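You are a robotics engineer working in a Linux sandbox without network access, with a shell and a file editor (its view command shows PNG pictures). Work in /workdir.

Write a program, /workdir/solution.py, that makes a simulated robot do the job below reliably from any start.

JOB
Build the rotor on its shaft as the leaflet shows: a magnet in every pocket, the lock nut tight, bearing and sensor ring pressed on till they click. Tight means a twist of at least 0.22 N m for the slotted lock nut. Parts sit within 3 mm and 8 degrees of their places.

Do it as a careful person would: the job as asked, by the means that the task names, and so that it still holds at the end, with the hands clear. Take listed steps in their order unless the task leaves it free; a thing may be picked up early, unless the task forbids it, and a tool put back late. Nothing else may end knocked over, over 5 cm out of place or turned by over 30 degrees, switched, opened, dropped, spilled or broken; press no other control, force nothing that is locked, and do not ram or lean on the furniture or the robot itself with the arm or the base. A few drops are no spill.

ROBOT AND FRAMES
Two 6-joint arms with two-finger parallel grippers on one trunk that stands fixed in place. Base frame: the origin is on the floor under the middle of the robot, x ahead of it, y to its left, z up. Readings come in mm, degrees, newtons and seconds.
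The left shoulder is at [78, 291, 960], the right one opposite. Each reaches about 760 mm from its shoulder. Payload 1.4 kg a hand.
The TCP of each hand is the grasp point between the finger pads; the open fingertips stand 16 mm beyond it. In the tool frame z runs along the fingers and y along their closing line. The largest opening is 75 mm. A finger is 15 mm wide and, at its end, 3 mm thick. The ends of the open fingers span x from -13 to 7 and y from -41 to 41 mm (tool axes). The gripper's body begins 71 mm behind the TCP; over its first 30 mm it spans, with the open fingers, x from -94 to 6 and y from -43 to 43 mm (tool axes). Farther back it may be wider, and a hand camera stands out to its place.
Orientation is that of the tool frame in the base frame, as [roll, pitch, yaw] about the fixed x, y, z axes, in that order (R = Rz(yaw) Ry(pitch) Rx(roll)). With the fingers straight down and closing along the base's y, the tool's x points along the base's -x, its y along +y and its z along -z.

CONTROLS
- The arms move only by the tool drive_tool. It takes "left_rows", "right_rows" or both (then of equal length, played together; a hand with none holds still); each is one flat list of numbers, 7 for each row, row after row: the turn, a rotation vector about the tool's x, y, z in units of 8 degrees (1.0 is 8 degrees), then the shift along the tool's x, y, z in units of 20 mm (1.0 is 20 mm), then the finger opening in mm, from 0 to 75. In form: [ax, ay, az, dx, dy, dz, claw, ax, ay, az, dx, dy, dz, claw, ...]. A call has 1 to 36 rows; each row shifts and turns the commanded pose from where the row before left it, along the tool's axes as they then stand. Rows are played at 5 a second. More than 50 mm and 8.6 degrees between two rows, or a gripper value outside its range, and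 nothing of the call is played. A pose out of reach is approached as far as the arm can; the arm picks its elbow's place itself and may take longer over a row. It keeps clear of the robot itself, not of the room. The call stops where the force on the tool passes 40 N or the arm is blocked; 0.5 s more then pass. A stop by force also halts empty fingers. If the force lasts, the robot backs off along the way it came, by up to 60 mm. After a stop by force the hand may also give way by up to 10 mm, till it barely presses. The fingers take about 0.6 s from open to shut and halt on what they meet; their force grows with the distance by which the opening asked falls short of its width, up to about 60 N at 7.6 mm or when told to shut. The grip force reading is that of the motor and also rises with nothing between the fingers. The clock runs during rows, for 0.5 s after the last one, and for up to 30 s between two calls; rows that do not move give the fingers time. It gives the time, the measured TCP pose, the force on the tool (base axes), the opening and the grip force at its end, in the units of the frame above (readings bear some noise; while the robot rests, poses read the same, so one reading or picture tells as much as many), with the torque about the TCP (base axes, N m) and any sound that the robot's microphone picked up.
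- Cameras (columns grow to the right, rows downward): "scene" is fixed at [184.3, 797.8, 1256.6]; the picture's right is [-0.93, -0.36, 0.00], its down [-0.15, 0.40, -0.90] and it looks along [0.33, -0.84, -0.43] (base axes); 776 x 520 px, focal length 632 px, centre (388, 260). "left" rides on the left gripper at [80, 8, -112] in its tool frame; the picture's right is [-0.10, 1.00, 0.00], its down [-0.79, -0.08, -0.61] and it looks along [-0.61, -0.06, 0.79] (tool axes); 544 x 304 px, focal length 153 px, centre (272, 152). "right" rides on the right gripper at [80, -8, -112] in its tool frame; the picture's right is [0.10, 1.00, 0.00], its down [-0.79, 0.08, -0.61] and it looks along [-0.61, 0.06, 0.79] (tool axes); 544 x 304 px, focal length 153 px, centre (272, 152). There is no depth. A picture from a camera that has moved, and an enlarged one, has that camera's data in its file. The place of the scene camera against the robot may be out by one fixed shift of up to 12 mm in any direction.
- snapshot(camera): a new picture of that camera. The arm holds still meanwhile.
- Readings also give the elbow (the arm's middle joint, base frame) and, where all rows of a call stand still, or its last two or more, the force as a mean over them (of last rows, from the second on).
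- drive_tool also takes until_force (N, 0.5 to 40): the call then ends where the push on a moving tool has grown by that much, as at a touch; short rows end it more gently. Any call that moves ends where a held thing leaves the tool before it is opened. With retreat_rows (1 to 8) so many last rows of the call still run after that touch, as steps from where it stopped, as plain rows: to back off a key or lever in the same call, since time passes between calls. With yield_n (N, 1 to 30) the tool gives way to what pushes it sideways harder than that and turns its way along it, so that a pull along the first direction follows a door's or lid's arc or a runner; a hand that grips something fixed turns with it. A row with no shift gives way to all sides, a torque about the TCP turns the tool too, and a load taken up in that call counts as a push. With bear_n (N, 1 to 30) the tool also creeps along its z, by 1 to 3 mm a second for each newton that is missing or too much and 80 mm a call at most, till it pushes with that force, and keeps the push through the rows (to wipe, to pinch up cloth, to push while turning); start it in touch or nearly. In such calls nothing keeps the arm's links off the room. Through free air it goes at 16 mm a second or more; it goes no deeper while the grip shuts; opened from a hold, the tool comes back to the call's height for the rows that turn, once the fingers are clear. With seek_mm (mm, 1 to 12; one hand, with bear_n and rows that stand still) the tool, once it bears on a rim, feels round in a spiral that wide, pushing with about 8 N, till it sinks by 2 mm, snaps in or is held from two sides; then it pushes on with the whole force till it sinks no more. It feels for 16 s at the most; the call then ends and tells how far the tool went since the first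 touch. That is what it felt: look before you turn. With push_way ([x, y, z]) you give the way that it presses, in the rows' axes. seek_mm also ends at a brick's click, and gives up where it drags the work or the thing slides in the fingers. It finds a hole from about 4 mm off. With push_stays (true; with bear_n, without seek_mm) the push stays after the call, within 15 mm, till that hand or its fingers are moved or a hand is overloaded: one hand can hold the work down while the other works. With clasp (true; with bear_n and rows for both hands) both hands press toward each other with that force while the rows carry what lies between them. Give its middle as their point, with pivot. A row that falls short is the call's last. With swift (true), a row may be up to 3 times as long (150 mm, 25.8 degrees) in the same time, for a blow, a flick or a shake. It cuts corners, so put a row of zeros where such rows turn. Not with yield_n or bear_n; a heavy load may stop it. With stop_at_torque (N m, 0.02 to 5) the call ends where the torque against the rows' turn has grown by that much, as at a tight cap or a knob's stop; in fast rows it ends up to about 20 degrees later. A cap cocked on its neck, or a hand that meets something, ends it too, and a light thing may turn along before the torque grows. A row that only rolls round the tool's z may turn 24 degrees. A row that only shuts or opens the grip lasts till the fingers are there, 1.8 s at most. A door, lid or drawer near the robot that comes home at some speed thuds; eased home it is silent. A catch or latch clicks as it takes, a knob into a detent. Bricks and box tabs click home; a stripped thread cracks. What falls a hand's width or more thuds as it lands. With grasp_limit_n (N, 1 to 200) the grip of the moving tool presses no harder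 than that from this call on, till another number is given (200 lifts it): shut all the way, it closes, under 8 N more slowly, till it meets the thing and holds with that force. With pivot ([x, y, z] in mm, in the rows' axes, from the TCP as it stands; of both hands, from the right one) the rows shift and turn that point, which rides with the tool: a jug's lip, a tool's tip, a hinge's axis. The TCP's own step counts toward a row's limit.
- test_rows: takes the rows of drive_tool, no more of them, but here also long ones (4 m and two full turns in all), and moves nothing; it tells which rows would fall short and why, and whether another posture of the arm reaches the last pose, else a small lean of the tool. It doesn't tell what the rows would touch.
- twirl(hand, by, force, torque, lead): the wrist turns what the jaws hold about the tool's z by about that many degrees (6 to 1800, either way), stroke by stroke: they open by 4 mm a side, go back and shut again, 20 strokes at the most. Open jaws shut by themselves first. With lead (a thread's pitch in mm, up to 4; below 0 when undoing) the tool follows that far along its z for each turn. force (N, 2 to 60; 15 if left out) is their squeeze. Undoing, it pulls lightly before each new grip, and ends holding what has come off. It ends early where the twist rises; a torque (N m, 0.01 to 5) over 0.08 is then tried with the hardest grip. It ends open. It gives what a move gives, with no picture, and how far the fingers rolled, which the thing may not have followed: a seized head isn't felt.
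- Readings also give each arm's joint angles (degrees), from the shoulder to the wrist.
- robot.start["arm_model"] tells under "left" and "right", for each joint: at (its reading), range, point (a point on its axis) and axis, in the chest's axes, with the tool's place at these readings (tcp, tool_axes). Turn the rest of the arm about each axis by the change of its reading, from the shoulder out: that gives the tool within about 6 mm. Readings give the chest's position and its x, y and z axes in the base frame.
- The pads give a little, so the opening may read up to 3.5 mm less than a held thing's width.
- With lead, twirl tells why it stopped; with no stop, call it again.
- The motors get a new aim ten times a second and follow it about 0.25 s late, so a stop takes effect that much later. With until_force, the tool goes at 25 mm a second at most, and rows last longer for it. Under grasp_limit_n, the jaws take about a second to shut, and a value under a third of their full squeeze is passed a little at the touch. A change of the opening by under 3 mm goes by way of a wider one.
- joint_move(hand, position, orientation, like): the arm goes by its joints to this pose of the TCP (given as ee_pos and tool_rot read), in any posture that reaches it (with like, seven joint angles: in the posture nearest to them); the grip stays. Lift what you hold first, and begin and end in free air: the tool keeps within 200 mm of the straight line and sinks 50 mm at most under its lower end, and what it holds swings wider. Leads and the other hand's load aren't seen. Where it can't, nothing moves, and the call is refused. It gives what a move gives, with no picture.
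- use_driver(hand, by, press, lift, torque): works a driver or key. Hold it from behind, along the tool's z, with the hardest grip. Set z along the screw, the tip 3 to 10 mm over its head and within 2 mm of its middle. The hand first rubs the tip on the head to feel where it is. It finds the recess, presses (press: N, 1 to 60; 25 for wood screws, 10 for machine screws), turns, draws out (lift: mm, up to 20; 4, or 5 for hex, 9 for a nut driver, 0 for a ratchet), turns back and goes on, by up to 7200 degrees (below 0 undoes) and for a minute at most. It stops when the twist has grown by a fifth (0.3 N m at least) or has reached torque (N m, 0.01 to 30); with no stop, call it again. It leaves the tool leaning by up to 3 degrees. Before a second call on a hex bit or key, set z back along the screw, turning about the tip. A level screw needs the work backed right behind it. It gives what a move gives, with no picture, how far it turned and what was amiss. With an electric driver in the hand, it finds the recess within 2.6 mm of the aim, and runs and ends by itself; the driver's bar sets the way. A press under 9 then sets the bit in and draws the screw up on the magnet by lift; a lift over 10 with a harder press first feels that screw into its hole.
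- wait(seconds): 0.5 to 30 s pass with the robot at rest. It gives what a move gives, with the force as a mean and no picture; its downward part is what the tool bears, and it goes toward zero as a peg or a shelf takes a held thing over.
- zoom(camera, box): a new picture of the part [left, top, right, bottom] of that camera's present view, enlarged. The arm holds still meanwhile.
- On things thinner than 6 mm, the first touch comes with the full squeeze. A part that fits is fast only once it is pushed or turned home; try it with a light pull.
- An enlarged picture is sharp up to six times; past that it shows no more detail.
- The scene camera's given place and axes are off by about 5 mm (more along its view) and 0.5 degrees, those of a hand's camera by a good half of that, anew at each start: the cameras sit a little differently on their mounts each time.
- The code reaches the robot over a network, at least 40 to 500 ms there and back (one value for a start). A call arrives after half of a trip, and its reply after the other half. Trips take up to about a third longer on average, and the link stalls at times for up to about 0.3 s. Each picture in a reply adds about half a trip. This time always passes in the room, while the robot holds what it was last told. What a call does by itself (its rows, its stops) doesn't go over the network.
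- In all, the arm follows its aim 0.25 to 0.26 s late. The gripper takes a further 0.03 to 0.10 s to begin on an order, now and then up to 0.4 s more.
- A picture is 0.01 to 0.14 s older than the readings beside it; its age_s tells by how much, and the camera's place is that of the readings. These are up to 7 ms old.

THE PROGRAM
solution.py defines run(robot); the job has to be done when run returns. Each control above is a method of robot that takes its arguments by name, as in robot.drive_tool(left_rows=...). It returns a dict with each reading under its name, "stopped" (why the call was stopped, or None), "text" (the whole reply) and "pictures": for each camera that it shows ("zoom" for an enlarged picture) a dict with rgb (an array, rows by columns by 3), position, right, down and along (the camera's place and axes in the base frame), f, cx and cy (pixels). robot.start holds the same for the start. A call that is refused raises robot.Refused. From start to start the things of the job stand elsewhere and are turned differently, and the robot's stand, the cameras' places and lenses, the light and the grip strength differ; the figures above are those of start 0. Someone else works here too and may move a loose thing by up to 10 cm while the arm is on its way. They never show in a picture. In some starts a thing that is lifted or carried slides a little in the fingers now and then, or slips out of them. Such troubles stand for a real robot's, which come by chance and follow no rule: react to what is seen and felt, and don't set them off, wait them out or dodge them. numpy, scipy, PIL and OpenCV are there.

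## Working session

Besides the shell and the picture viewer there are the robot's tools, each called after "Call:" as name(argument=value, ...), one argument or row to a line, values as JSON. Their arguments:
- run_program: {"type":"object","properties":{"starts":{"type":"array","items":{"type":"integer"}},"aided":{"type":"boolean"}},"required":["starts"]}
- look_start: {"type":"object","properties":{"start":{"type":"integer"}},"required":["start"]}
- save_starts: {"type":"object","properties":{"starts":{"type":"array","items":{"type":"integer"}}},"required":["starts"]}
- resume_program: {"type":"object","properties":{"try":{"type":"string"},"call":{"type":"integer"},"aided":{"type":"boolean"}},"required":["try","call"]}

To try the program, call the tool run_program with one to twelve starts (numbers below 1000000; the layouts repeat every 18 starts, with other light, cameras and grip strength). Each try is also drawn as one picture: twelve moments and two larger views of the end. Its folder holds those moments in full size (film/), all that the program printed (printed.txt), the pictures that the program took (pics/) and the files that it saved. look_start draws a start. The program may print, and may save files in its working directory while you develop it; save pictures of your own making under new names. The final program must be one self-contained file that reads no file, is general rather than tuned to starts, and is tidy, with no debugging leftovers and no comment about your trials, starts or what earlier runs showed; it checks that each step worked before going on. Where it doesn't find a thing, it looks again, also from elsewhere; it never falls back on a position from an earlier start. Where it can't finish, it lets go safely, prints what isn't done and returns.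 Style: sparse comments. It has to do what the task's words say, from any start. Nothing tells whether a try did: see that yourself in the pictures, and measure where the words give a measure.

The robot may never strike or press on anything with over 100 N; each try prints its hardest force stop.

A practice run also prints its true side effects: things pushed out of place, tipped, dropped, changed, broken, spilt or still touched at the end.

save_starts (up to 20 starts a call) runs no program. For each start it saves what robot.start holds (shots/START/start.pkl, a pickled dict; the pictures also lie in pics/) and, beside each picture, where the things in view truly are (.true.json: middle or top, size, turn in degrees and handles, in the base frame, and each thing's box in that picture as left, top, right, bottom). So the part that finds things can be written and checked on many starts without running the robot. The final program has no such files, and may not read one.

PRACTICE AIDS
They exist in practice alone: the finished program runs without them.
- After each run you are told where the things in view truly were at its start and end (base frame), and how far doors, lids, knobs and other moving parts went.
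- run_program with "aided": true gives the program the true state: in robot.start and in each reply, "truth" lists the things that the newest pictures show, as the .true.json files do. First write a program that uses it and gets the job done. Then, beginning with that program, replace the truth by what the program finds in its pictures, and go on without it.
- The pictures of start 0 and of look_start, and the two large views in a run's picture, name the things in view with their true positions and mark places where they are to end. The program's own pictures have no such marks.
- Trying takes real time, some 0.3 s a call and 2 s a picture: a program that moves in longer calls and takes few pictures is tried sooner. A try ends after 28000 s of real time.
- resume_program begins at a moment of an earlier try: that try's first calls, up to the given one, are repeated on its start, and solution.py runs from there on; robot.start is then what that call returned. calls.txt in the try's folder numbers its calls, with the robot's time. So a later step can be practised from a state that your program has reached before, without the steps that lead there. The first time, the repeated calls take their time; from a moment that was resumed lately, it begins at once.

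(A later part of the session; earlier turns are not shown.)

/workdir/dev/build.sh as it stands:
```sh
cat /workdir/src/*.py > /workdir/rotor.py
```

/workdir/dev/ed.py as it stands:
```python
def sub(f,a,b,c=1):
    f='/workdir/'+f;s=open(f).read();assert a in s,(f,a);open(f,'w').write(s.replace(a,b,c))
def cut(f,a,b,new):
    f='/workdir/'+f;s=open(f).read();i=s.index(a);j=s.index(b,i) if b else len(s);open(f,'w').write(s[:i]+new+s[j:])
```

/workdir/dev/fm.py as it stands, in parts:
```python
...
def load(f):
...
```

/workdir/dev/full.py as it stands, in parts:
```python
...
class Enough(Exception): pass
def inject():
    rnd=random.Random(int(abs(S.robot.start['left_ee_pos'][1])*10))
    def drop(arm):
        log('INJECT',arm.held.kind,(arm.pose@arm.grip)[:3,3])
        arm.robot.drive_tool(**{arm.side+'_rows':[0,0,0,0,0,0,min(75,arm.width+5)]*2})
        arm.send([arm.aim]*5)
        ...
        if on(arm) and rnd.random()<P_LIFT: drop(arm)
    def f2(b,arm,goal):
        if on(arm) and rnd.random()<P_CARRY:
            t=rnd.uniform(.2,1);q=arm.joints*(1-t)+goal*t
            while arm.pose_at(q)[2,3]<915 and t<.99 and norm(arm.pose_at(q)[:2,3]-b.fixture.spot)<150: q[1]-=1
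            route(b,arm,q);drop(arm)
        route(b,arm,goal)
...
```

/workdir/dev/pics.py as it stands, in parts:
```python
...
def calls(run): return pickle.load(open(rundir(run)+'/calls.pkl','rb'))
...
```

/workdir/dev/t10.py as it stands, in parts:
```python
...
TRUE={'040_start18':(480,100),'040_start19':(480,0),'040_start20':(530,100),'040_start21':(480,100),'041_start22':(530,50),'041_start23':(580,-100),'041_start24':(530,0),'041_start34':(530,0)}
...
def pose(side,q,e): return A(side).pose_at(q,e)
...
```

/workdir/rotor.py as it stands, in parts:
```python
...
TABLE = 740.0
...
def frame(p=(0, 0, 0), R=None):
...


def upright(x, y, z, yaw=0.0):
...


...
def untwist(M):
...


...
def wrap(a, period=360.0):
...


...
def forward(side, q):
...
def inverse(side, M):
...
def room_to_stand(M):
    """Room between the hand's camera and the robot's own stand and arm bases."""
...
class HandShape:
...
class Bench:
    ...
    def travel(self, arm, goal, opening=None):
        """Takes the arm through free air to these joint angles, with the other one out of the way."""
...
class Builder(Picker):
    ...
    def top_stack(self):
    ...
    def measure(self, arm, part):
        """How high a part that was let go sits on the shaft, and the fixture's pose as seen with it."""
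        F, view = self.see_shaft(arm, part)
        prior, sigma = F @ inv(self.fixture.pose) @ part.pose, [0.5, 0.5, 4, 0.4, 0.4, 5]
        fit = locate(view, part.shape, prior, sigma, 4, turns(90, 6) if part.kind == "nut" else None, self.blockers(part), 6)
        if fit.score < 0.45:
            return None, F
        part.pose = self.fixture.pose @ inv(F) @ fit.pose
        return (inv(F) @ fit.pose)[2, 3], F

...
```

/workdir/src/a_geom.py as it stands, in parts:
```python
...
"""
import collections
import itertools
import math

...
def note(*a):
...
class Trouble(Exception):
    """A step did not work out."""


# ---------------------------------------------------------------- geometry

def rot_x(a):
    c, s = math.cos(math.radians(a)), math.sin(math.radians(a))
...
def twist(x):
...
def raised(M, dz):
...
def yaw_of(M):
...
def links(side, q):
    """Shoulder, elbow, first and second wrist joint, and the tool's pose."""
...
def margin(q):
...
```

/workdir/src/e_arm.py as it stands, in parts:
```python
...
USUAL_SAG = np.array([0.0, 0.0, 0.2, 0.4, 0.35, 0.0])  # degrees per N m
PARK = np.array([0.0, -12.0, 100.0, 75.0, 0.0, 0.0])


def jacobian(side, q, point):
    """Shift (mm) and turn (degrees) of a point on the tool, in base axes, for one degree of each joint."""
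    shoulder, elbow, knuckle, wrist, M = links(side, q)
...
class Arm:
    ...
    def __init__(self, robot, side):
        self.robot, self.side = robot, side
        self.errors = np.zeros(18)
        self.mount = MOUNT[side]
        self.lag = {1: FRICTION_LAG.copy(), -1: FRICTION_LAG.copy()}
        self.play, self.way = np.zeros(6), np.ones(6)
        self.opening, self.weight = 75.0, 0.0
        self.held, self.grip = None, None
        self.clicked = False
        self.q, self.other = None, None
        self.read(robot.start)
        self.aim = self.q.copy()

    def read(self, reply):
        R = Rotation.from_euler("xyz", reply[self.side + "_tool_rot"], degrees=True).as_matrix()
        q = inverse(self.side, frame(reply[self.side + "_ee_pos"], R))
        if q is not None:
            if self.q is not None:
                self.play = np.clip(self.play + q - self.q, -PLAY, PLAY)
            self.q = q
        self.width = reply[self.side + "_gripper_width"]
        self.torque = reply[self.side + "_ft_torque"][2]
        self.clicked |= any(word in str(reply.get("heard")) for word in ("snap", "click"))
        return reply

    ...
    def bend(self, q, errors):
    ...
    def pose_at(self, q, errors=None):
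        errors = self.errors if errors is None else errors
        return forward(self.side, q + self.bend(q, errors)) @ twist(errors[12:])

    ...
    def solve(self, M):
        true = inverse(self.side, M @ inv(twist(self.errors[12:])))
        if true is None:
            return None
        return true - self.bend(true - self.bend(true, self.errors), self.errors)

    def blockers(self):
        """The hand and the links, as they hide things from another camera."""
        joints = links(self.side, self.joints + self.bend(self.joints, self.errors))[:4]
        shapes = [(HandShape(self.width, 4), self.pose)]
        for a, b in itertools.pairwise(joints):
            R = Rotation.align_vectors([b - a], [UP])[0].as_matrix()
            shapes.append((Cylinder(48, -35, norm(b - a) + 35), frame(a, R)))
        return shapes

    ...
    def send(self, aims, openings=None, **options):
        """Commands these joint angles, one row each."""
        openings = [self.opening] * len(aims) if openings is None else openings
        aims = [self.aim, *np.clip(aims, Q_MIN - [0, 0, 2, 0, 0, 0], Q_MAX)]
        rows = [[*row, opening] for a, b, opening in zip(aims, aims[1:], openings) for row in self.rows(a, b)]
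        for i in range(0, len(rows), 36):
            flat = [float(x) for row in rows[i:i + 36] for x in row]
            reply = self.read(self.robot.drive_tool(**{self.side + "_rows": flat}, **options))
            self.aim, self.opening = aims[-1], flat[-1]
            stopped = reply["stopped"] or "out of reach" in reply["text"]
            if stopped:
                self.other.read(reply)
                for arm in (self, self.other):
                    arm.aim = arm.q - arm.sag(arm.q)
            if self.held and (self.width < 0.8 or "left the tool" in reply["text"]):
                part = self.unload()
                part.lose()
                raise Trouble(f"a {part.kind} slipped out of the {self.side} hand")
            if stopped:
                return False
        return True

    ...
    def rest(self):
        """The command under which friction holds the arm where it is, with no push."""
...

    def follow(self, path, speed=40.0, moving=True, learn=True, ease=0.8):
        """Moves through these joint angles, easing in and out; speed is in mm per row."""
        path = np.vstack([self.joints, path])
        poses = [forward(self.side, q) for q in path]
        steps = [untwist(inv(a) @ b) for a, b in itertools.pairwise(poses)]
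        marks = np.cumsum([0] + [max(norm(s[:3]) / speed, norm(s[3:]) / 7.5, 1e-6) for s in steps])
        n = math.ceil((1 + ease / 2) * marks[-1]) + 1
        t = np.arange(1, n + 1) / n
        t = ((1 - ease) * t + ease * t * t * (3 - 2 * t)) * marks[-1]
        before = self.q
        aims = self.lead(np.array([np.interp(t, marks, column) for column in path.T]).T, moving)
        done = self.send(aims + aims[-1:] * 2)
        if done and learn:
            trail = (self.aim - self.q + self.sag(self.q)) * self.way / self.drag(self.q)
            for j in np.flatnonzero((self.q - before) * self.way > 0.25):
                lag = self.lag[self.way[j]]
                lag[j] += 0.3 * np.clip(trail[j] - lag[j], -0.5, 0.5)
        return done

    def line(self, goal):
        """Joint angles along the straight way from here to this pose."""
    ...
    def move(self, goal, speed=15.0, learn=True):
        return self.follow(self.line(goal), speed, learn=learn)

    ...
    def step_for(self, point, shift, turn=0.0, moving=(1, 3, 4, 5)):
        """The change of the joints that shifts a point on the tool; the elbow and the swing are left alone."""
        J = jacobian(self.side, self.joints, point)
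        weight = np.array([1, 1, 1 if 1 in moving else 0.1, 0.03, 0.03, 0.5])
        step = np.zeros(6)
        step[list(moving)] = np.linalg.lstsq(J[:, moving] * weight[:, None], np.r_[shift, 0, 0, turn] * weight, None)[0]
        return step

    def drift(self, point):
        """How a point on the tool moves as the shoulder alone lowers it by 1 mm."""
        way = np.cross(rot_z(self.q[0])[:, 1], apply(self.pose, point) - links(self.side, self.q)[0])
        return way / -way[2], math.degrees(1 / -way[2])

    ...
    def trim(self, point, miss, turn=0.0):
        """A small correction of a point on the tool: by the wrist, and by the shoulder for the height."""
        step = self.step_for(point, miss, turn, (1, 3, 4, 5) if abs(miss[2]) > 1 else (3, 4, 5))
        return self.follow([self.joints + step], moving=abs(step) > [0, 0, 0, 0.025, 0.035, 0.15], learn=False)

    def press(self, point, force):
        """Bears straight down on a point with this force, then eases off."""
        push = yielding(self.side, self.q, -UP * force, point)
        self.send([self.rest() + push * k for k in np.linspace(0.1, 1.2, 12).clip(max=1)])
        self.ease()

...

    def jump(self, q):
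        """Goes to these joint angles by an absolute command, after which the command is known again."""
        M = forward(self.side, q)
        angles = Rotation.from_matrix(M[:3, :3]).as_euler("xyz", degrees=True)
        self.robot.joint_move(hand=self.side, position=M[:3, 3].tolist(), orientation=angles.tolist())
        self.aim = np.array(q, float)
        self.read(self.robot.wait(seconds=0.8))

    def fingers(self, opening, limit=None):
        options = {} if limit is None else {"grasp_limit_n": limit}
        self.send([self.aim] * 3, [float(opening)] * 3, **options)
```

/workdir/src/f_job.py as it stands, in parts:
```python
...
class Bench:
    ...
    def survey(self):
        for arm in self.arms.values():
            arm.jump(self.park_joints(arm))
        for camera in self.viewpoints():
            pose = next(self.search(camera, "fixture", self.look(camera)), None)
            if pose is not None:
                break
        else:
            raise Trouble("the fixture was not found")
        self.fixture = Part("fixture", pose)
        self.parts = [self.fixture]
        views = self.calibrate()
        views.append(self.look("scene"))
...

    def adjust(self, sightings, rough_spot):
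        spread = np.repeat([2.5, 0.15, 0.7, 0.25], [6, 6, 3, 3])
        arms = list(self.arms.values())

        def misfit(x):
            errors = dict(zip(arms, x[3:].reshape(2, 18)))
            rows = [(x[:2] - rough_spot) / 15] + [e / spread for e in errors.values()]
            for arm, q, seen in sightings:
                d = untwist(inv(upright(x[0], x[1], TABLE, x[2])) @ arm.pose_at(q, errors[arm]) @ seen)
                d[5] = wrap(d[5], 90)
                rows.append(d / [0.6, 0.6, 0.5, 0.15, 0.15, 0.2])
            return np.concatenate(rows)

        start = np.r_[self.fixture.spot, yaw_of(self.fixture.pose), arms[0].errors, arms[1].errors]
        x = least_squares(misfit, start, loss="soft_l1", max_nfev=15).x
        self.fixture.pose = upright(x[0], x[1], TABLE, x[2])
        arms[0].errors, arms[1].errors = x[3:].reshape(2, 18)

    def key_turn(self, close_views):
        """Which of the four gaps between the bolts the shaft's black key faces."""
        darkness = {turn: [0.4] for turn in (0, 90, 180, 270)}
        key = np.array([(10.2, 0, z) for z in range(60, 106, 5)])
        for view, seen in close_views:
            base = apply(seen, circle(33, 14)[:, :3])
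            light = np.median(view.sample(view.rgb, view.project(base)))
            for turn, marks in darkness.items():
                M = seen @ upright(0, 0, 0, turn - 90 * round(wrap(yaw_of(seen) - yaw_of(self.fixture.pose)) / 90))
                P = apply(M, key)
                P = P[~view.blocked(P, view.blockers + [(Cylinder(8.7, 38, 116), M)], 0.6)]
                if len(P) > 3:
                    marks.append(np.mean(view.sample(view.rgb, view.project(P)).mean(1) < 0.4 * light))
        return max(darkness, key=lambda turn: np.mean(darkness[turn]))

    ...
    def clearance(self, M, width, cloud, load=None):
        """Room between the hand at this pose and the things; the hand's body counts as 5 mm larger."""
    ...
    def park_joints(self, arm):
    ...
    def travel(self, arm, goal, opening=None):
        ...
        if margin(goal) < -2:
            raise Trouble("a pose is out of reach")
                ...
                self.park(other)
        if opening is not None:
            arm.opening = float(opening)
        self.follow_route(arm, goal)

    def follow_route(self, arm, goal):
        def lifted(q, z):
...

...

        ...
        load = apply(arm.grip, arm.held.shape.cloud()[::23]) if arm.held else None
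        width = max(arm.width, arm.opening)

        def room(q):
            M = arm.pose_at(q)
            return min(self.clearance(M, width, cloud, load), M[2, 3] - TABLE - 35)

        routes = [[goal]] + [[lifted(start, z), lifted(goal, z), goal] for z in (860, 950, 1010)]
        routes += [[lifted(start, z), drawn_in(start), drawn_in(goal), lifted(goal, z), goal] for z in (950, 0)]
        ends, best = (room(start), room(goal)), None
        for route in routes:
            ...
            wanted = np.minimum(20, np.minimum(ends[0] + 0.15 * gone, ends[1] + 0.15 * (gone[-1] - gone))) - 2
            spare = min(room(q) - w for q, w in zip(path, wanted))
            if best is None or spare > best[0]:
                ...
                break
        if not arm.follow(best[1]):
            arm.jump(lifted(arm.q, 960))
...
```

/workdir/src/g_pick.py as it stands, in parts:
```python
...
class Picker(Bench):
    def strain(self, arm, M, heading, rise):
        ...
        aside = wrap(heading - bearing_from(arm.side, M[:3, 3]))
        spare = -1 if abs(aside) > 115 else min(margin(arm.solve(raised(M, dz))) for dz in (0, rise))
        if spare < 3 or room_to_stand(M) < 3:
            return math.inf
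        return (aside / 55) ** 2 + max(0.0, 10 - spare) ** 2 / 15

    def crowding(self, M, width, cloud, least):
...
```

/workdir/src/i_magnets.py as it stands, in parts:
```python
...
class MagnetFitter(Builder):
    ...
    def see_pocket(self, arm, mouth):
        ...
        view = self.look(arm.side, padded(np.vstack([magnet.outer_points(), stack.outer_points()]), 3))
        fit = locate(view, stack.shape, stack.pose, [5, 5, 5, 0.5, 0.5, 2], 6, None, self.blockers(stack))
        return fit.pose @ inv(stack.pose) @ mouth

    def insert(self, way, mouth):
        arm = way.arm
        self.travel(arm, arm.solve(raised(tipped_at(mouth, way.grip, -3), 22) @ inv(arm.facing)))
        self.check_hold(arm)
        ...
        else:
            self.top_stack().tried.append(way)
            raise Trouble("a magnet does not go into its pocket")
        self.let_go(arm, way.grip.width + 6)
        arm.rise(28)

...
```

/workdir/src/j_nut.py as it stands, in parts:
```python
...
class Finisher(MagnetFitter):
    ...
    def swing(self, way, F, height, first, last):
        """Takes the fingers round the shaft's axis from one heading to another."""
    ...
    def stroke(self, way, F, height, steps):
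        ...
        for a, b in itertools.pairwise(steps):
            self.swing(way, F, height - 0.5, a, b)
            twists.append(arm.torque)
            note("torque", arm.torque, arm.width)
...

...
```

```bash
cd /workdir/dev; cat > t15.py <<'E'
from t10 import *
def pose2(side,q,e): return frame(e[18:])@pose(side,q,e[:18])
REF=np.array([0,10,85,85,0,0.])
def solve3(D,sp,rs,ex,fix=None,mean=0):
    w=np.array([0.6,0.6,0.5,0.15,0.15,0.2])
    def mis(x):
        E=dict(zip(('left','right'),x[3:].reshape(2,21)));o=[]
        for s,q,seen in D['s']:
            d=untwist(inv(upright(x[0],x[1],TABLE,x[2]))@pose2(s,q,E[s])@seen);d[5]=wrap(d[5],90);o.append(d/w)
        pr=(x[:3]-[*fix,0])/[.1,.1,.05] if fix else (x[:2]-D['rough'])/rs
        return np.r_[np.ravel(o),pr,(x[3:].reshape(2,21)[:,:18]/sp).ravel(),np.ravel([(pose2(s,REF,e)-forward(s,REF))[:3,3]/ex for s,e in E.items()])]
    r=least_squares(mis,np.r_[fix or D['rough'],0,np.zeros(42)],max_nfev=15,loss='soft_l1')
    return r.x,2*r.cost
if __name__=='__main__':
  sp=np.r_[.5,1,1,3,3,4,[.15]*6,[.7]*3,[.25]*3]
  for run,t in TRUE.items():
    D=pickle.load(open(f'/workdir/v/cal_{run}.pkl','rb'))
    x,c=solve3(D,sp,15,30,t);x2,c2=solve3(D,sp,15,3)
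    print(run[-2:],'%.0f %.0f'%(c,c2),'free',(x2[:3]-[*t,0]).round(1),'rough',(D['rough']-t).round(),'extra',*[(pose2(s,REF,e)-forward(s,REF))[:3,3].round(1) for s,e in zip(('left','right'),x[3:].reshape(2,21))], x2[3:9].round(1),x2[24:30].round(1))
E
time python3 t15.py
```

```text
18 411 330 free [-8.6 -4.1 -0.8] rough [-9. -4.] extra [-3.3  4.5  1.1] [ 0.5 -0.1 -0.9] [-0.2 -0.9 -0.   0.8  1.1  4.6] [ 0.2 -0.8  0.1  0.4  0.1 -0.4]
19 498 820 free [-3.  -2.3  0. ] rough [-3. -2.] extra [-2.1  1.6 -1.5] [-2.6  0.4 -1.4] [-0.2 -0.  -0.   0.   0.1 -0.2] [ 0.2 -0.   0.   0.1  0.2  0.2]
20 145 455 free [ 7.4 -4.6 -0.6] rough [ 8. -5.] extra [0.3 2.2 0.9] [ 5.  -2.   0.4] [ 0.4  0.2 -0.1 -0.   0.7  0.4] [-0.1  0.  -0.2 -0.3 -0.9  0.6]
21 618 1195 free [-9.4 14.4 -0.2] rough [-9. 14.] extra [-4.5  2.1 -3.4] [1.6 0.2 0.5] [ 0.3 -0.1  0.1  0.3  0.1  0.1] [ 0.5 -0.  -0.  -0.   0.1  0.2]
22 645 780 free [-3.1 -0.  -0.5] rough [-3.  0.] extra [-6.4  3.4 -3.5] [14.3  3.9  8.8] [ 0.8 -0.1  0.1  0.7  0.4  0.5] [ 1.2 -0.  -0.3 -0.6 -0.1  0.6]
23 607 1294 free [14.8  5.1  0. ] rough [15.  5.] extra [-3.1 -0.2 -2.2] [5.1 0.  6.1] [ 0.1 -0.   0.   0.   0.  -0. ] [ 0.  -0.  -0.1 -0.1  0.  -0. ]
24 63 305 free [-1.5 -0.5 -0. ] rough [-1. -0.] extra [ 0.5 -1.6  1.1] [0.3 1.2 1.8] [ 0.4 -0.   0.   0.1 -0.4  0.3] [-0.1 -0.1 -0.   0.2  0.6 -0.2]
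34 79 385 free [-16.5   1.4   0.5] rough [-18.   1.] extra [-0.3  0.4  1.1] [-0.3  1.1  0.9] [-0.  -0.9  0.3  1.3 -1.3 -0.3] [ 0.9 -1.   0.2  0.5  0.3 -1.1]
real	0m13.881s
user	0m25.931s
sys	0m0.052s
```

```bash
cd /workdir/dev; sed -i 's/return np.r_\[np.ravel(o),pr/o=np.ravel(o);return np.r_[o\/(1+o*o\/9)**.25,pr/; s/max_nfev=15,loss=.soft_l1.)/max_nfev=12,x_scale="jac")/' t15.py; time python3 t15.py
```

```text
18 78 78 free [-1.1  0.8  0.3] rough [-9. -4.] extra [ 1.8 -0.9  1.5] [-1.   0.5  0.1] [ 0.  -1.2  0.1  0.4  1.5  8.5] [-0.  -0.2 -0.4 -0.4 -0.2  0.4]
19 66 66 free [ 0.2 -0.7  0.2] rough [-3. -2.] extra [-0.5  0.7  1.3] [-0.   1.4  1.3] [-0.2 -0.7 -0.4  1.3  1.2 -3.9] [-0.1 -0.8 -0.7  1.7  0.8  1.7]
20 60 61 free [-0.7  0.1  0. ] rough [ 8. -5.] extra [ 1.  -0.3  1.1] [ 0.9 -0.   2.3] [-0.2 -1.1 -0.3  1.1  1.3  1.6] [ 0.2 -0.5 -0.2 -1.4 -1.6  2.3]
21 67 69 free [ 0.1  0.9 -0.1] rough [-9. 14.] extra [ 0.4 -1.   1. ] [-1.  -0.4  1.9] [ 0.3 -1.2  0.3  2.1 -0.6  1. ] [-0.   0.1 -0.5 -0.4 -1.2  3.7]
22 113 114 free [0.9 1.3 0. ] rough [-3.  0.] extra [ 0.2 -0.7  1.5] [-2.1 -1.4  1.1] [ 0.3 -0.5 -0.8  3.8 -0.   1.8] [-0.1 -0.2 -1.3 -5.5 -2.1  3.3]
23 55 56 free [ 1.7  0.2 -0.1] rough [15.  5.] extra [-1.7 -1.2 -2.8] [-1.7 -0.3  1.6] [ 0.1  0.2 -0.2  1.4 -0.3 -1.3] [ 0.1 -0.6 -1.5 -3.  -1.2 -2.9]
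24 78 78 free [-0.8  0.4  0.1] rough [-1. -0.] extra [ 1.1 -1.2  1.3] [0.3 1.1 1.7] [ 0.3 -0.5 -0.5  1.3 -1.   1.4] [-0.4 -0.4 -0.6  0.5  1.3 -0.2]
34 86 88 free [-0.2  0.1 -0.1] rough [-18.   1.] extra [-0.2 -0.8  1.1] [-0.1  0.4  1.1] [ 0.3 -0.6 -0.5  1.7 -1.2 -1.3] [-0.3 -0.5 -0.4 -0.7  0.  -1.1]
real	0m21.316s
user	0m38.762s
sys	0m0.070s
```

```bash
cd /workdir/dev; cat > t16.py <<'E'
from wrap import *
from rotor import *
C=pickle.load(open('/workdir/runs/041_start22/calls.pkl','rb'))
for c in [c for c in C if 'right_ee_pos' in c[3]][10:200:40]:
    r=c[3];R=Rotation.from_euler('xyz',r['right_tool_rot'],degrees=True).as_matrix()
    print(inverse('right',frame(r['right_ee_pos'],R)).round(1),r['right_joint angles'],r.get('chest position'))
E
python3 t16.py; cd /workdir
```

```text
[-34.8 -12.5  99.6  75.6  -0.5   0.8] [-34.8, -12.6, 0.0, 99.7, 75.6, 90.5, -0.8] [0.1, 0.1, 960.1]
[-35.4 -12.7 100.7  75.2   0.1   0.4] [-35.5, -12.6, 0.0, 100.7, 75.2, 89.8, -0.5] [0.1, 0.1, 960.1]
[-35.6 -12.9 101.1  75.4   0.4   0.7] [-35.6, -12.9, 0.0, 101.1, 75.4, 89.6, -0.7] [0.1, 0.1, 960.1]
[-35.6 -13.  101.1  75.5   0.5   0.9] [-35.6, -13.1, 0.0, 101.1, 75.6, 89.5, -0.8] [0.1, 0.1, 960.1]
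[ 22.4  41.   82.2  60.2  -1.7 -53.2] [22.3, 41.1, 0.0, 82.1, 60.2, 91.6, 53.2] [0.1, 0.1, 960.1]
```

```bash
cd /workdir; cat > /tmp/e1.py <<'E'
import sys;sys.path.insert(0,'/workdir/dev')
from ed import *
A='src/e_arm.py'
sub('src/a_geom.py','''    """A step did not work out."""
''','''    """A step did not work out."""


class Stopped(Trouble):
    """The robot ended a move early."""
''')
sub('src/a_geom.py','import collections\n','import collections\nimport contextlib\n')
sub(A,'''PARK = np.array([0.0, -12.0, 100.0, 75.0, 0.0, 0.0])
''','''PARK = np.array([0.0, -12.0, 100.0, 75.0, 0.0, 0.0])
FINGERS_DOWN = np.array([0.0, 10.0, 85.0, 85.0, 0.0, 0.0])
# An arm's errors: joint offsets, joint sag, a twist of the tool, a shift of the base.
ERROR_SPREAD = np.r_[0.5, 1, 1, 3, 3, 4, [0.15] * 6, [0.7] * 3, [0.25] * 3, [30] * 3]
''')
sub(A,'np.zeros(18)','np.zeros(len(ERROR_SPREAD))')
sub(A,'''        self.torque = reply''','''        self.angles = [float(a) for a in reply[self.side + "_joint angles"]]
        self.torque = reply''')
sub(A,'return forward(self.side, q + self.bend(q, errors)) @ twist(errors[12:])','return frame(errors[18:]) @ forward(self.side, q + self.bend(q, errors)) @ twist(errors[12:18])')
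sub(A,'inverse(self.side, M @ inv(twist(self.errors[12:])))','inverse(self.side, frame(-self.errors[18:]) @ M @ inv(twist(self.errors[12:18])))')
sub(A,'''    def blockers(self):
        """The hand and the links, as they hide things from another camera."""
        joints = links(self.side, self.joints + self.bend(self.joints, self.errors))[:4]
        shapes = [(HandShape(self.width, 4), self.pose)]
        for a, b in itertools.pairwise(joints):
''','''    def hinges(self):
        return np.array(links(self.side, self.joints + self.bend(self.joints, self.errors))[:4]) + self.errors[18:]

    def blockers(self):
        """The hand and the links, as they hide things from another camera."""
        shapes = [(HandShape(self.width, 4), self.pose)]
        for a, b in itertools.pairwise(self.hinges()):
''')
sub(A,'- links(self.side, self.q)[0])','- self.hinges()[0])')
sub(A,'''            if stopped:
                return False
        return True
''','''            if stopped:
                raise Stopped(f"the {self.side} arm was stopped")
''')
sub(A,'''    def follow(self, path, speed=40.0, moving=True, learn=True, ease=0.8):
        """Moves through these joint angles, easing in and out; speed is in mm per row."""''','''    def follow(self, path, speed=40.0, moving=True, learn=True, ease=0.8, opening=None):
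        """Moves through these joint angles, easing in and out; speed is in mm per row. A new opening is taken halfway."""''')
sub(A,'''        done = self.send(aims + aims[-1:] * 2)
        if done and learn:''','''        openings = None if opening is None else [self.opening] * (n // 2 - 1) + [float(opening)] * (n - n // 2 + 3)
        self.send(aims + aims[-1:] * 2, openings)
        if learn:''')
sub(A,'''-0.5, 0.5)
        return done
''','''-0.5, 0.5)
''')
sub(A,'return self.follow(self.line(goal), speed, learn=learn)','self.follow(self.line(goal), speed, learn=learn)')
sub(A,'return self.follow([self.joints + step], moving','self.follow([self.joints + step], moving')
sub(A,'''        J = jacobian(self.side, self.joints, point)
        weight''','''        if norm(shift[:2]) > 16 or abs(shift[2]) > 22:
            raise Trouble(f"the {self.side} hand is far off its aim")
        J = jacobian(self.side, self.joints, point)
        weight''')
sub(A,'''        self.send([self.rest() + push * k for k in np.linspace(0.1, 1.2, 12).clip(max=1)])
''','''        with contextlib.suppress(Stopped):
            self.send([self.rest() + push * k for k in np.linspace(0.1, 1.2, 12).clip(max=1)])
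''')
cut(A,'    def jump(self, q):','    def fingers(','''    def jump(self, q):
        """An absolute command. Rows add up with small errors; after this the command is known again."""
        M = forward(self.side, q)
        angles = Rotation.from_matrix(M[:3, :3]).as_euler("xyz", degrees=True)
        self.read(self.robot.joint_move(hand=self.side, position=M[:3, 3].tolist(), orientation=angles.tolist(), like=self.angles))
        self.aim = np.array(q, float)

    def settle(self):
        self.read(self.robot.wait(seconds=0.8))

''')
B='src/f_job.py'
sub(B,'''            arm.jump(self.park_joints(arm))
''','''            arm.jump(self.park_joints(arm))
            arm.settle()
''')
cut(B,'    def adjust(self','    def key_turn','''    def adjust(self, sightings, rough_spot):
        arms = list(self.arms.values())

        def misfit(x):
            errors = dict(zip(arms, x[3:].reshape(2, -1)))
            rows = [(x[:2] - rough_spot) / 15] + [e / ERROR_SPREAD for e in errors.values()]
            rows += [(arm.pose_at(FINGERS_DOWN, e) - forward(arm.side, FINGERS_DOWN))[:3, 3] / 3 for arm, e in errors.items()]
            for arm, q, seen in sightings:
                d = untwist(inv(upright(x[0], x[1], TABLE, x[2])) @ arm.pose_at(q, errors[arm]) @ seen)
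                d = np.r_[d[:5], wrap(d[5], 90)] / [0.6, 0.6, 0.5, 0.15, 0.15, 0.2]
                rows.append(d / (1 + d * d / 9) ** 0.25)
            return np.concatenate(rows)

        start = np.r_[self.fixture.spot, yaw_of(self.fixture.pose), arms[0].errors, arms[1].errors]
        x = least_squares(misfit, start, x_scale="jac", max_nfev=10).x
        self.fixture.pose = upright(x[0], x[1], TABLE, x[2])
        arms[0].errors, arms[1].errors = x[3:].reshape(2, -1)
        note("CAL", x[:3], arms[0].errors[[0, 1, 2, 3, 4, 5, 18, 19, 20]], arms[1].errors[[0, 1, 2, 3, 4, 5, 18, 19, 20]])

''')
sub(B,'''        if opening is not None:
            arm.opening = float(opening)
        self.follow_route(arm, goal)

    def follow_route(self, arm, goal):''','''        self.follow_route(arm, goal, opening)

    def follow_route(self, arm, goal, opening=None):''')
sub(B,'''        width = max(arm.width, arm.opening)

        def room(q):
            M = arm.pose_at(q)
            return min(self.clearance(M, width, cloud, load), M[2, 3] - TABLE - 35)
''','''        widths = arm.width, arm.width if opening is None else opening

        def room(q, share):
            M = arm.pose_at(q)
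            rooms = [self.clearance(M, width, cloud, load) for width in {widths[int(share > k)] for k in (0.25, 0.75)}]
            return min(*rooms, M[2, 3] - TABLE - 35)
''')
sub(B,'(room(start), room(goal))','(room(start, 0), room(goal, 1))')
sub(B,'min(room(q) - w for q, w in zip(path, wanted))','min(room(q, share) - w for q, share, w in zip(path, gone / (gone[-1] + 1e-6), wanted))')
cut(B,'        if not arm.follow(best[1]):',None,'''        try:
            arm.follow(best[1], opening=opening)
        except Stopped:
            arm.jump(lifted(arm.q, 960))
            arm.settle()
            raise
        if not arm.held:
            with contextlib.suppress(self.robot.Refused):
                arm.jump(arm.aim)


''')
G='src/g_pick.py'
sub(G,'''        spare = -1 if abs(aside) > 115 else min(margin(arm.solve(raised(M, dz))) for dz in (0, rise))
        if spare < 3 or room_to_stand(M) < 3:
            return math.inf
        return (aside / 55) ** 2 + max(0.0, 10 - spare) ** 2 / 15
''','''        qs = [None] if abs(aside) > 115 else [arm.solve(raised(M, dz)) for dz in (0, rise)]
        spare = min(map(margin, qs))
        if spare < 3 or room_to_stand(M) < 3:
            return math.inf
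        return (aside / 55) ** 2 + max(0.0, 10 - spare) ** 2 / 15 + (max(0.0, 52 - qs[0][2]) / 12) ** 2
''')
sub('src/i_magnets.py','''self.blockers(stack))
        return fit.pose @ inv(stack.pose) @ mouth''','''self.blockers(stack))
        return fit.pose @ inv(stack.pose) @ mouth if fit.score > 0.45 else mouth''')
sub('src/j_nut.py','''            self.swing(way, F, height - 0.5, a, b)
            twists''','''            with contextlib.suppress(Stopped):
                self.swing(way, F, height - 0.5, a, b)
            twists''')
sub('dev/full.py','def f2(b,arm,goal):','def f2(b,arm,goal,opening=None):')
sub('dev/full.py','''drop(arm)
        route(b,arm,goal)''','''drop(arm)
        route(b,arm,goal,opening)''')
E
python3 /tmp/e1.py; sh dev/build.sh; python3 -c "import rotor"; grep -n "\.follow(\|\.move(\|\.trim(\|\.send(\|\.jump(" src/*.py | grep -E "if |= |return" ; grep -E "fit stack" runs/040_start18/log.txt runs/040_start21/log.txt runs/041_start2[234]/log.txt | awk '{print $4}' | sort -n | head -20 | tr '\n' ' '
```

```text
src/j_nut.py:39:        arm.follow([q for q in path if q is not None], learn=False, ease=0.2)
0.05 0.05 0.09 0.10 0.12 0.12 0.13 0.14 0.14 0.15 0.15 0.17 0.18 0.18 0.19 0.19 0.19 0.19 0.21 0.22 
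```

```bash
cd /workdir; for r in 040_start18 040_start19 040_start20 040_start21 041_start22 041_start23 041_start24 041_start34; do grep -B1 -E "\]  hover" runs/$r/log.txt | grep "fit stack" | awk '{print $4}' | sort -n | head -5 | tr '\n' ' '; echo; done; python3 dev/lay.py 2>&1 | head -30; cat dev/f1.py | head -60
```

```text
0.74 0.74 0.79 0.80 0.81 
0.72 0.74 0.74 0.75 0.76 
0.71 0.77 0.79 0.83 0.83 
0.69 0.78 0.81 0.82 0.83 
0.91 
0.05 0.75 0.87 0.88 0.88 
0.90 
0.74 0.76 0.77 0.80 0.86 
0 12 F [476. 106.] disc(301,-160,87) disc(587,90,-92) stack(427,-228,-92) stack(512,292,83) | nu(574,178) be(577,173) ri(336,-280)
1 12 F [476.  -8.] disc(328,-216,120) disc(519,290,81) stack(491,-112,-104) stack(505,190,72) | nu(575,-326) be(411,271) ri(469,-471)
2 10 F [538. 103.] beari(325,252,-152) disc(505,477,-70) disc(580,-76,-178) nut(748,-154,20) stack(392,134,71) stack(545,281,-167) | nu(760,-151) be(332,255) ri(341,-195)
3 12 F [481. 107.] disc(360,43,133) disc(495,206,-170) stack(411,492,11) stack(469,-241,-106) | nu(547,-113) ri(465,-319)
4 12 F [525.  41.] disc(412,336,146) disc(524,-189,-140) stack(439,84,82) stack(585,122,75) | nu(697,421) be(699,418) ri(663,-120)
5 12 F [566. -91.] disc(591,152,30) disc(638,-260,25) stack(378,-175,26) stack(686,-100,-161) | nu(665,-398) be(442,-98) ri(534,-454)
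6 12 F [531.   4.] disc(415,123,3) disc(694,-216,151) stack(551,-302,36) stack(612,-23,-99) | nu(670,-358) be(406,320) ri(362,-186)
7 12 F [519. -58.] disc(368,-418,124) disc(622,77,114) stack(420,-60,3) stack(614,-259,155) | nu(583,-384) be(448,246) ri(611,-474)
8 12 F None disc(463,-458,-33) disc(622,121,-147) stack(294,-123,156) stack(384,18,-105) | nu(585,-49) be(597,308) ri(601,50)
9 12 F [480.  63.] disc(534,-140,71) disc(552,304,51) stack(365,-14,68) stack(579,54,-74) | nu(552,-282) be(535,167) ri(433,-301)
10 12 F [521. -61.] disc(472,287,-76) disc(696,-442,-166) stack(562,216,18) stack(629,-313,39) | nu(457,-192) be(361,214)
11 12 F [474. 117.] disc(393,431,40) disc(499,-308,35) stack(385,83,-45) stack(518,-38,-32) | nu(272,-62) be(314,399) ri(360,-205)
12 12 F [579. 107.] disc(474,54,91) disc(690,-263,-5) stack(590,185,59) stack(698,353,-28) | nu(512,-226) be(395,147)
13 12 F [530.  12.] disc(357,338,77) disc(533,-396,-6) stack(394,-30,-39) stack(664,131,20) | nu(378,-207) be(565,80) ri(586,-216)
14 12 F [519. 145.] disc(403,111,147) disc(590,1,123) stack(335,275,90) stack(458,556,75) | nu(691,388) be(688,388) ri(686,-240)
15 12 F [479.  -8.] disc(489,-92,-41) disc(524,172,-15) stack(331,-61,-15) stack(366,22,175) | nu(291,-142) ri(535,-410)
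16 12 F [531.   6.] disc(358,327,38) disc(613,19,-117) stack(366,23,127) stack(672,-422,-87) | nu(561,-201)
17 12 F [542. -52.] disc(655,238,129) disc(665,-131,-101) stack(405,-73,12) stack(640,-2,64) | nu(339,-259) be(611,379) ri(679,-376)
from lay import *
import time
def say(p): return '--' if p is None else '%s%d%s%s:%.0f'%(p.pick.arm.side[0],p.pick.lean,'B' if p.pick.grip is FACE_GRIP else '','*' if p.stage is not None else '',p.cost)
def pl(b,p,w):
    try: return say(b.plan(p,w))
    except Trouble: return '--'
for s in map(int,sys.argv[2:]):
    b=bench(s,int(sys.argv[1]));t0=time.time();o=[]
    for kind in('disc','stack','stack','disc'):
        w=b.ways_onto_shaft(kind);P={p:paired(b.ways_out(p),w) for p in b.all(kind)};p=min(P,key=lambda p:P[p].cost if P[p] else 1e9)
        o.append(kind[0].upper()+pl(b,p,w));p.pose=b.fixture.pose@frame((0,0,b.top()));p.built=True
        while p.empty and b.all('magnet'):
            m,k,w=b.next_magnet(p,p.empty);o.append(pl(b,m,w));b.parts.remove(m);p.empty.remove(k)
    print(s,' '.join(o),'%.0fs'%(time.time()-t0),flush=True)
```

```bash
cd /workdir; cat > /tmp/e2.py <<'E'
import sys;sys.path.insert(0,'/workdir/dev')
from ed import *
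I='src/i_magnets.py'
sub(I,'''        return fit.pose @ inv(stack.pose) @ mouth if fit.score > 0.45 else mouth''','''        if fit.score < 0.45:
            raise Trouble("the stack is not seen under the magnet")
        return fit.pose @ inv(stack.pose) @ mouth''')
sub(I,'''        arm = way.arm
        self.travel(arm, arm.solve(raised(tipped_at''','''        arm, tried = way.arm, self.top_stack().tried
        tried.append(way)
        self.travel(arm, arm.solve(raised(tipped_at''')
sub(I,'''            self.top_stack().tried.append(way)
            raise Trouble("a magnet does not go into its pocket")
''','''            raise Trouble("a magnet does not go into its pocket")
        tried.pop()
''')
E
python3 /tmp/e2.py; sh dev/build.sh; cp dev/full.py solution.py; cd dev; timeout 500 python3 f1.py -90 5 12 2>&1 | tail -5
```

```text
5 Dl50:9 Sr30:3 r40:5 r40B:6 r35:7 r30:7 r40B:7 r45B:8 Sr50*:21 r35B:1 r35B:1 r40:3 r35:3 r35B:3 r40:4 Dr30*:16 20s
12 Dr30*:19 Sl40:2 l40:5 l45:6 l40:7 l45B:8 l40B:8 l40:9 Sl35*:19 l40:3 l35:3 l35B:3 l35:4 l35B:4 l45:7 Dr40*:17 26s
```

Call:
run_program(
  starts=[38,41,44,48],
  aided=true,
)

```text
start 38: the program ran to its end; ended at 1483 s after 711 calls; force stops 0; side effects: none; picture: runs/044_start38/film.png
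truly, at the start (base frame, mm): balance disc middle [505.0, 477.0, 744.0], turned -70.0 degrees; lamination stack middle [545.0, 281.0, 753.0], turned -167.0 degrees; magnet blank middle [409.0, 348.0, 756.0], turned -8.0 degrees; magnet blank middle [402.0, 301.0, 756.0], turned -8.0 degrees; magnet blank middle [395.0, 253.0, 756.0], turned -8.0 degrees; magnet blank middle [456.0, 342.0, 756.0], turned -8.0 degrees; magnet blank middle [449.0, 294.0, 756.0], turned -8.0 degrees; magnet blank middle [443.0, 247.0, 756.0], turned -8.0 degrees; lamination stack middle [392.0, 134.0, 753.0], turned 71.0 degrees; magnet blank middle [420.0, -72.0, 756.0], turned 5.0 degrees; magnet blank middle [424.0, -119.0, 756.0], turned 5.0 degrees; magnet blank middle [428.0, -167.0, 756.0], turned 5.0 degrees; magnet blank middle [468.0, -67.0, 756.0], turned 5.0 degrees; magnet blank middle [472.0, -115.0, 756.0], turned 5.0 degrees; magnet blank middle [476.0, -163.0, 756.0], turned 5.0 degrees; balance disc middle [580.0, -76.0, 744.0], turned -178.0 degrees
truly, at the end (base frame, mm): balance disc middle [530.0, 100.0, 795.0], turned -90.0 degrees; lamination stack middle [530.0, 100.0, 812.0], turned -89.0 degrees; magnet blank middle [541.0, 82.0, 813.0], turned -59.0 degrees; magnet blank middle [551.0, 100.0, 813.0], turned 0.0 degrees; magnet blank middle [551.0, 101.0, 839.0], turned 1.0 degrees; magnet blank middle [508.0, 100.0, 813.0], turned 0.0 degrees; magnet blank middle [508.0, 100.0, 839.0], turned 1.0 degrees; magnet blank middle [519.0, 118.0, 813.0], turned -59.0 degrees; lamination stack middle [530.0, 100.0, 838.0], turned -89.0 degrees; magnet blank middle [519.0, 118.0, 839.0], turned 121.0 degrees; magnet blank middle [519.0, 81.0, 839.0], turned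 61.0 degrees; magnet blank middle [540.0, 119.0, 813.0], turned 60.0 degrees; magnet blank middle [540.0, 82.0, 839.0], turned -59.0 degrees; magnet blank middle [540.0, 119.0, 839.0], turned 61.0 degrees; magnet blank middle [519.0, 81.0, 813.0], turned 60.0 degrees; balance disc middle [530.0, 100.0, 855.0], turned -89.0 degrees
[] 1 troubles
calls 711 real 2159 in calls 2073

start 41: the program ran to its end; ended at 3707 s after 1785 calls; force stops 0; side effects: ro stack on the floor; picture: runs/044_start41/film.png
truly, at the start (base frame, mm): balance disc middle [591.0, 152.0, 744.0], turned 30.0 degrees; lamination stack middle [686.0, -100.0, 753.0], turned -161.0 degrees; magnet blank middle [454.0, 186.0, 756.0], turned -35.0 degrees; magnet blank middle [426.0, 146.0, 756.0], turned -35.0 degrees; magnet blank middle [399.0, 107.0, 756.0], turned -35.0 degrees; magnet blank middle [493.0, 158.0, 756.0], turned -35.0 degrees; magnet blank middle [466.0, 119.0, 756.0], turned -35.0 degrees; magnet blank middle [439.0, 80.0, 756.0], turned -35.0 degrees; lamination stack middle [378.0, -175.0, 753.0], turned 26.0 degrees; magnet blank middle [440.0, -295.0, 756.0], turned 14.0 degrees; magnet blank middle [452.0, -342.0, 756.0], turned 14.0 degrees; magnet blank middle [464.0, -388.0, 756.0], turned 14.0 degrees; magnet blank middle [487.0, -283.0, 756.0], turned 14.0 degrees; magnet blank middle [499.0, -330.0, 756.0], turned 14.0 degrees; magnet blank middle [510.0, -377.0, 756.0], turned 14.0 degrees; balance disc middle [638.0, -260.0, 744.0], turned 25.0 degrees
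truly, at the end (base frame, mm): balance disc middle [580.0, -100.0, 795.0], turned -89.0 degrees; lamination stack middle [260.0, 155.0, 13.0], turned -137.0 degrees; magnet blank middle [456.0, 184.0, 756.0], turned -33.0 degrees; magnet blank middle [591.0, -118.0, 813.0], turned -60.0 degrees; magnet blank middle [496.0, 158.0, 756.0], turned -33.0 degrees; magnet blank middle [408.0, 0.0, 752.0], turned -45.0 degrees; lamination stack middle [580.0, -100.0, 812.0], turned -91.0 degrees; magnet blank middle [462.0, -388.0, 756.0], turned 14.0 degrees; magnet blank middle [497.0, -330.0, 756.0], turned 14.0 degrees; magnet blank middle [509.0, -377.0, 756.0], turned 14.0 degrees; balance disc middle [638.0, -260.0, 744.0], turned 25.0 degrees; slotted lock nut middle [679.0, -408.0, 745.0], turned 129.0 degrees; rotor bearing middle [455.0, -108.0, 745.0], turned 147.0 degrees; sensor ring middle [548.0, -463.0, 745.0], turned 35.0 degrees; magnet holder middle [474.0, -336.0, 746.0], turned -76.0 degrees; rotor shaft middle [580.0, -100.0, 824.0], turned -90.0 degrees
Stopped: a stack was not found again
['upper stack', '6 upper magnets'] 12 troubles
calls 1785 real 3906 in calls 3522

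start 44: the program ran to its end; ended at 1440 s after 680 calls; force stops 0; side effects: none; picture: runs/044_start44/film.png
truly, at the start (base frame, mm): balance disc middle [622.0, 121.0, 744.0], turned -147.0 degrees; lamination stack middle [294.0, -123.0, 753.0], turned 156.0 degrees; magnet blank middle [351.0, 215.0, 756.0], turned 6.0 degrees; magnet blank middle [356.0, 167.0, 756.0], turned 6.0 degrees; magnet blank middle [361.0, 119.0, 756.0], turned 6.0 degrees; magnet blank middle [399.0, 220.0, 756.0], turned 6.0 degrees; magnet blank middle [404.0, 172.0, 756.0], turned 6.0 degrees; magnet blank middle [409.0, 124.0, 756.0], turned 6.0 degrees; lamination stack middle [384.0, 18.0, 753.0], turned -105.0 degrees; magnet blank middle [382.0, -199.0, 756.0], turned 15.0 degrees; magnet blank middle [395.0, -246.0, 756.0], turned 15.0 degrees; magnet blank middle [407.0, -292.0, 756.0], turned 15.0 degrees; magnet blank middle [428.0, -186.0, 756.0], turned 15.0 degrees; magnet blank middle [441.0, -233.0, 756.0], turned 15.0 degrees; magnet blank middle [454.0, -279.0, 756.0], turned 15.0 degrees; balance disc middle [463.0, -458.0, 744.0], turned -33.0 degrees
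truly, at the end (base frame, mm): balance disc middle [480.0, 0.0, 795.0], turned -90.0 degrees; lamination stack middle [480.0, 0.0, 838.0], turned -90.0 degrees; magnet blank middle [502.0, 0.0, 839.0], turned 0.0 degrees; magnet blank middle [491.0, -19.0, 839.0], turned -60.0 degrees; magnet blank middle [469.0, 18.0, 813.0], turned -59.0 degrees; magnet blank middle [502.0, 0.0, 813.0], turned 1.0 degrees; lamination stack middle [480.0, 0.0, 812.0], turned -89.0 degrees; balance disc middle [480.0, 0.0, 855.0], turned -90.0 degrees; slotted lock nut middle [480.0, 0.0, 864.0], turned -51.0 degrees; rotor bearing middle [480.0, 0.0, 877.0], turned -142.0 degrees; sensor ring middle [480.0, 0.0, 889.0], turned -171.0 degrees; magnet holder middle [380.0, 171.0, 746.0], turned -84.0 degrees; rotor shaft middle [480.0, 0.0, 824.0], turned -90.0 degrees; magnet holder middle [417.0, -237.0, 746.0], turned -74.0 degrees
[] 0 troubles
calls 680 real 2091 in calls 2010

start 48: the program ran to its end; ended at 1585 s after 822 calls; force stops 0; side effects: none; picture: runs/044_start48/film.png
truly, at the start (base frame, mm): balance disc middle [474.0, 54.0, 744.0], turned 91.0 degrees; lamination stack middle [698.0, 353.0, 753.0], turned -28.0 degrees; magnet blank middle [488.0, 365.0, 756.0], turned -4.0 degrees; magnet blank middle [485.0, 318.0, 756.0], turned -4.0 degrees; magnet blank middle [481.0, 270.0, 756.0], turned -4.0 degrees; magnet blank middle [536.0, 362.0, 756.0], turned -4.0 degrees; magnet blank middle [533.0, 314.0, 756.0], turned -4.0 degrees; magnet blank middle [529.0, 266.0, 756.0], turned -4.0 degrees; lamination stack middle [590.0, 185.0, 753.0], turned 59.0 degrees; magnet blank middle [498.0, -18.0, 756.0], turned -17.0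 degrees; magnet blank middle [484.0, -64.0, 756.0], turned -17.0 degrees; magnet blank middle [470.0, -109.0, 756.0], turned -17.0 degrees; magnet blank middle [544.0, -32.0, 756.0], turned -17.0 degrees; magnet blank middle [530.0, -78.0, 756.0], turned -17.0 degrees; magnet blank middle [516.0, -124.0, 756.0], turned -17.0 degrees; balance disc middle [690.0, -263.0, 744.0], turned -5.0 degrees
truly, at the end (base frame, mm): balance disc middle [580.0, 100.0, 855.0], turned -85.0 degrees; lamination stack middle [580.0, 100.0, 812.0], turned -89.0 degrees; magnet blank middle [591.0, 118.0, 839.0], turned -120.0 degrees; magnet blank middle [570.0, 81.0, 839.0], turned -120.0 degrees; magnet blank middle [559.0, 99.0, 839.0], turned 0.0 degrees; magnet blank middle [570.0, 81.0, 813.0], turned -119.0 degrees; magnet blank middle [602.0, 100.0, 839.0], turned 0.0 degrees; magnet blank middle [569.0, 118.0, 813.0], turned -59.0 degrees; lamination stack middle [580.0, 100.0, 838.0], turned -90.0 degrees; slotted lock nut middle [580.0, 100.0, 867.0], turned 49.0 degrees; rotor bearing middle [397.0, 142.0, 745.0], turned 123.0 degrees; sensor ring middle [380.0, 29.0, 745.0], turned -104.0 degrees; rotor shaft middle [580.0, 100.0, 824.0], turned -90.0 degrees; magnet holder middle [505.0, 316.0, 746.0], turned -94.0 degrees; magnet holder middle [504.0, -67.0, 746.0], turned -107.0 degrees
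Stopped: the nut is not seen on its thread
['tightening the nut', 'bearing'] 14 troubles
calls 822 real 2217 in calls 2113
```

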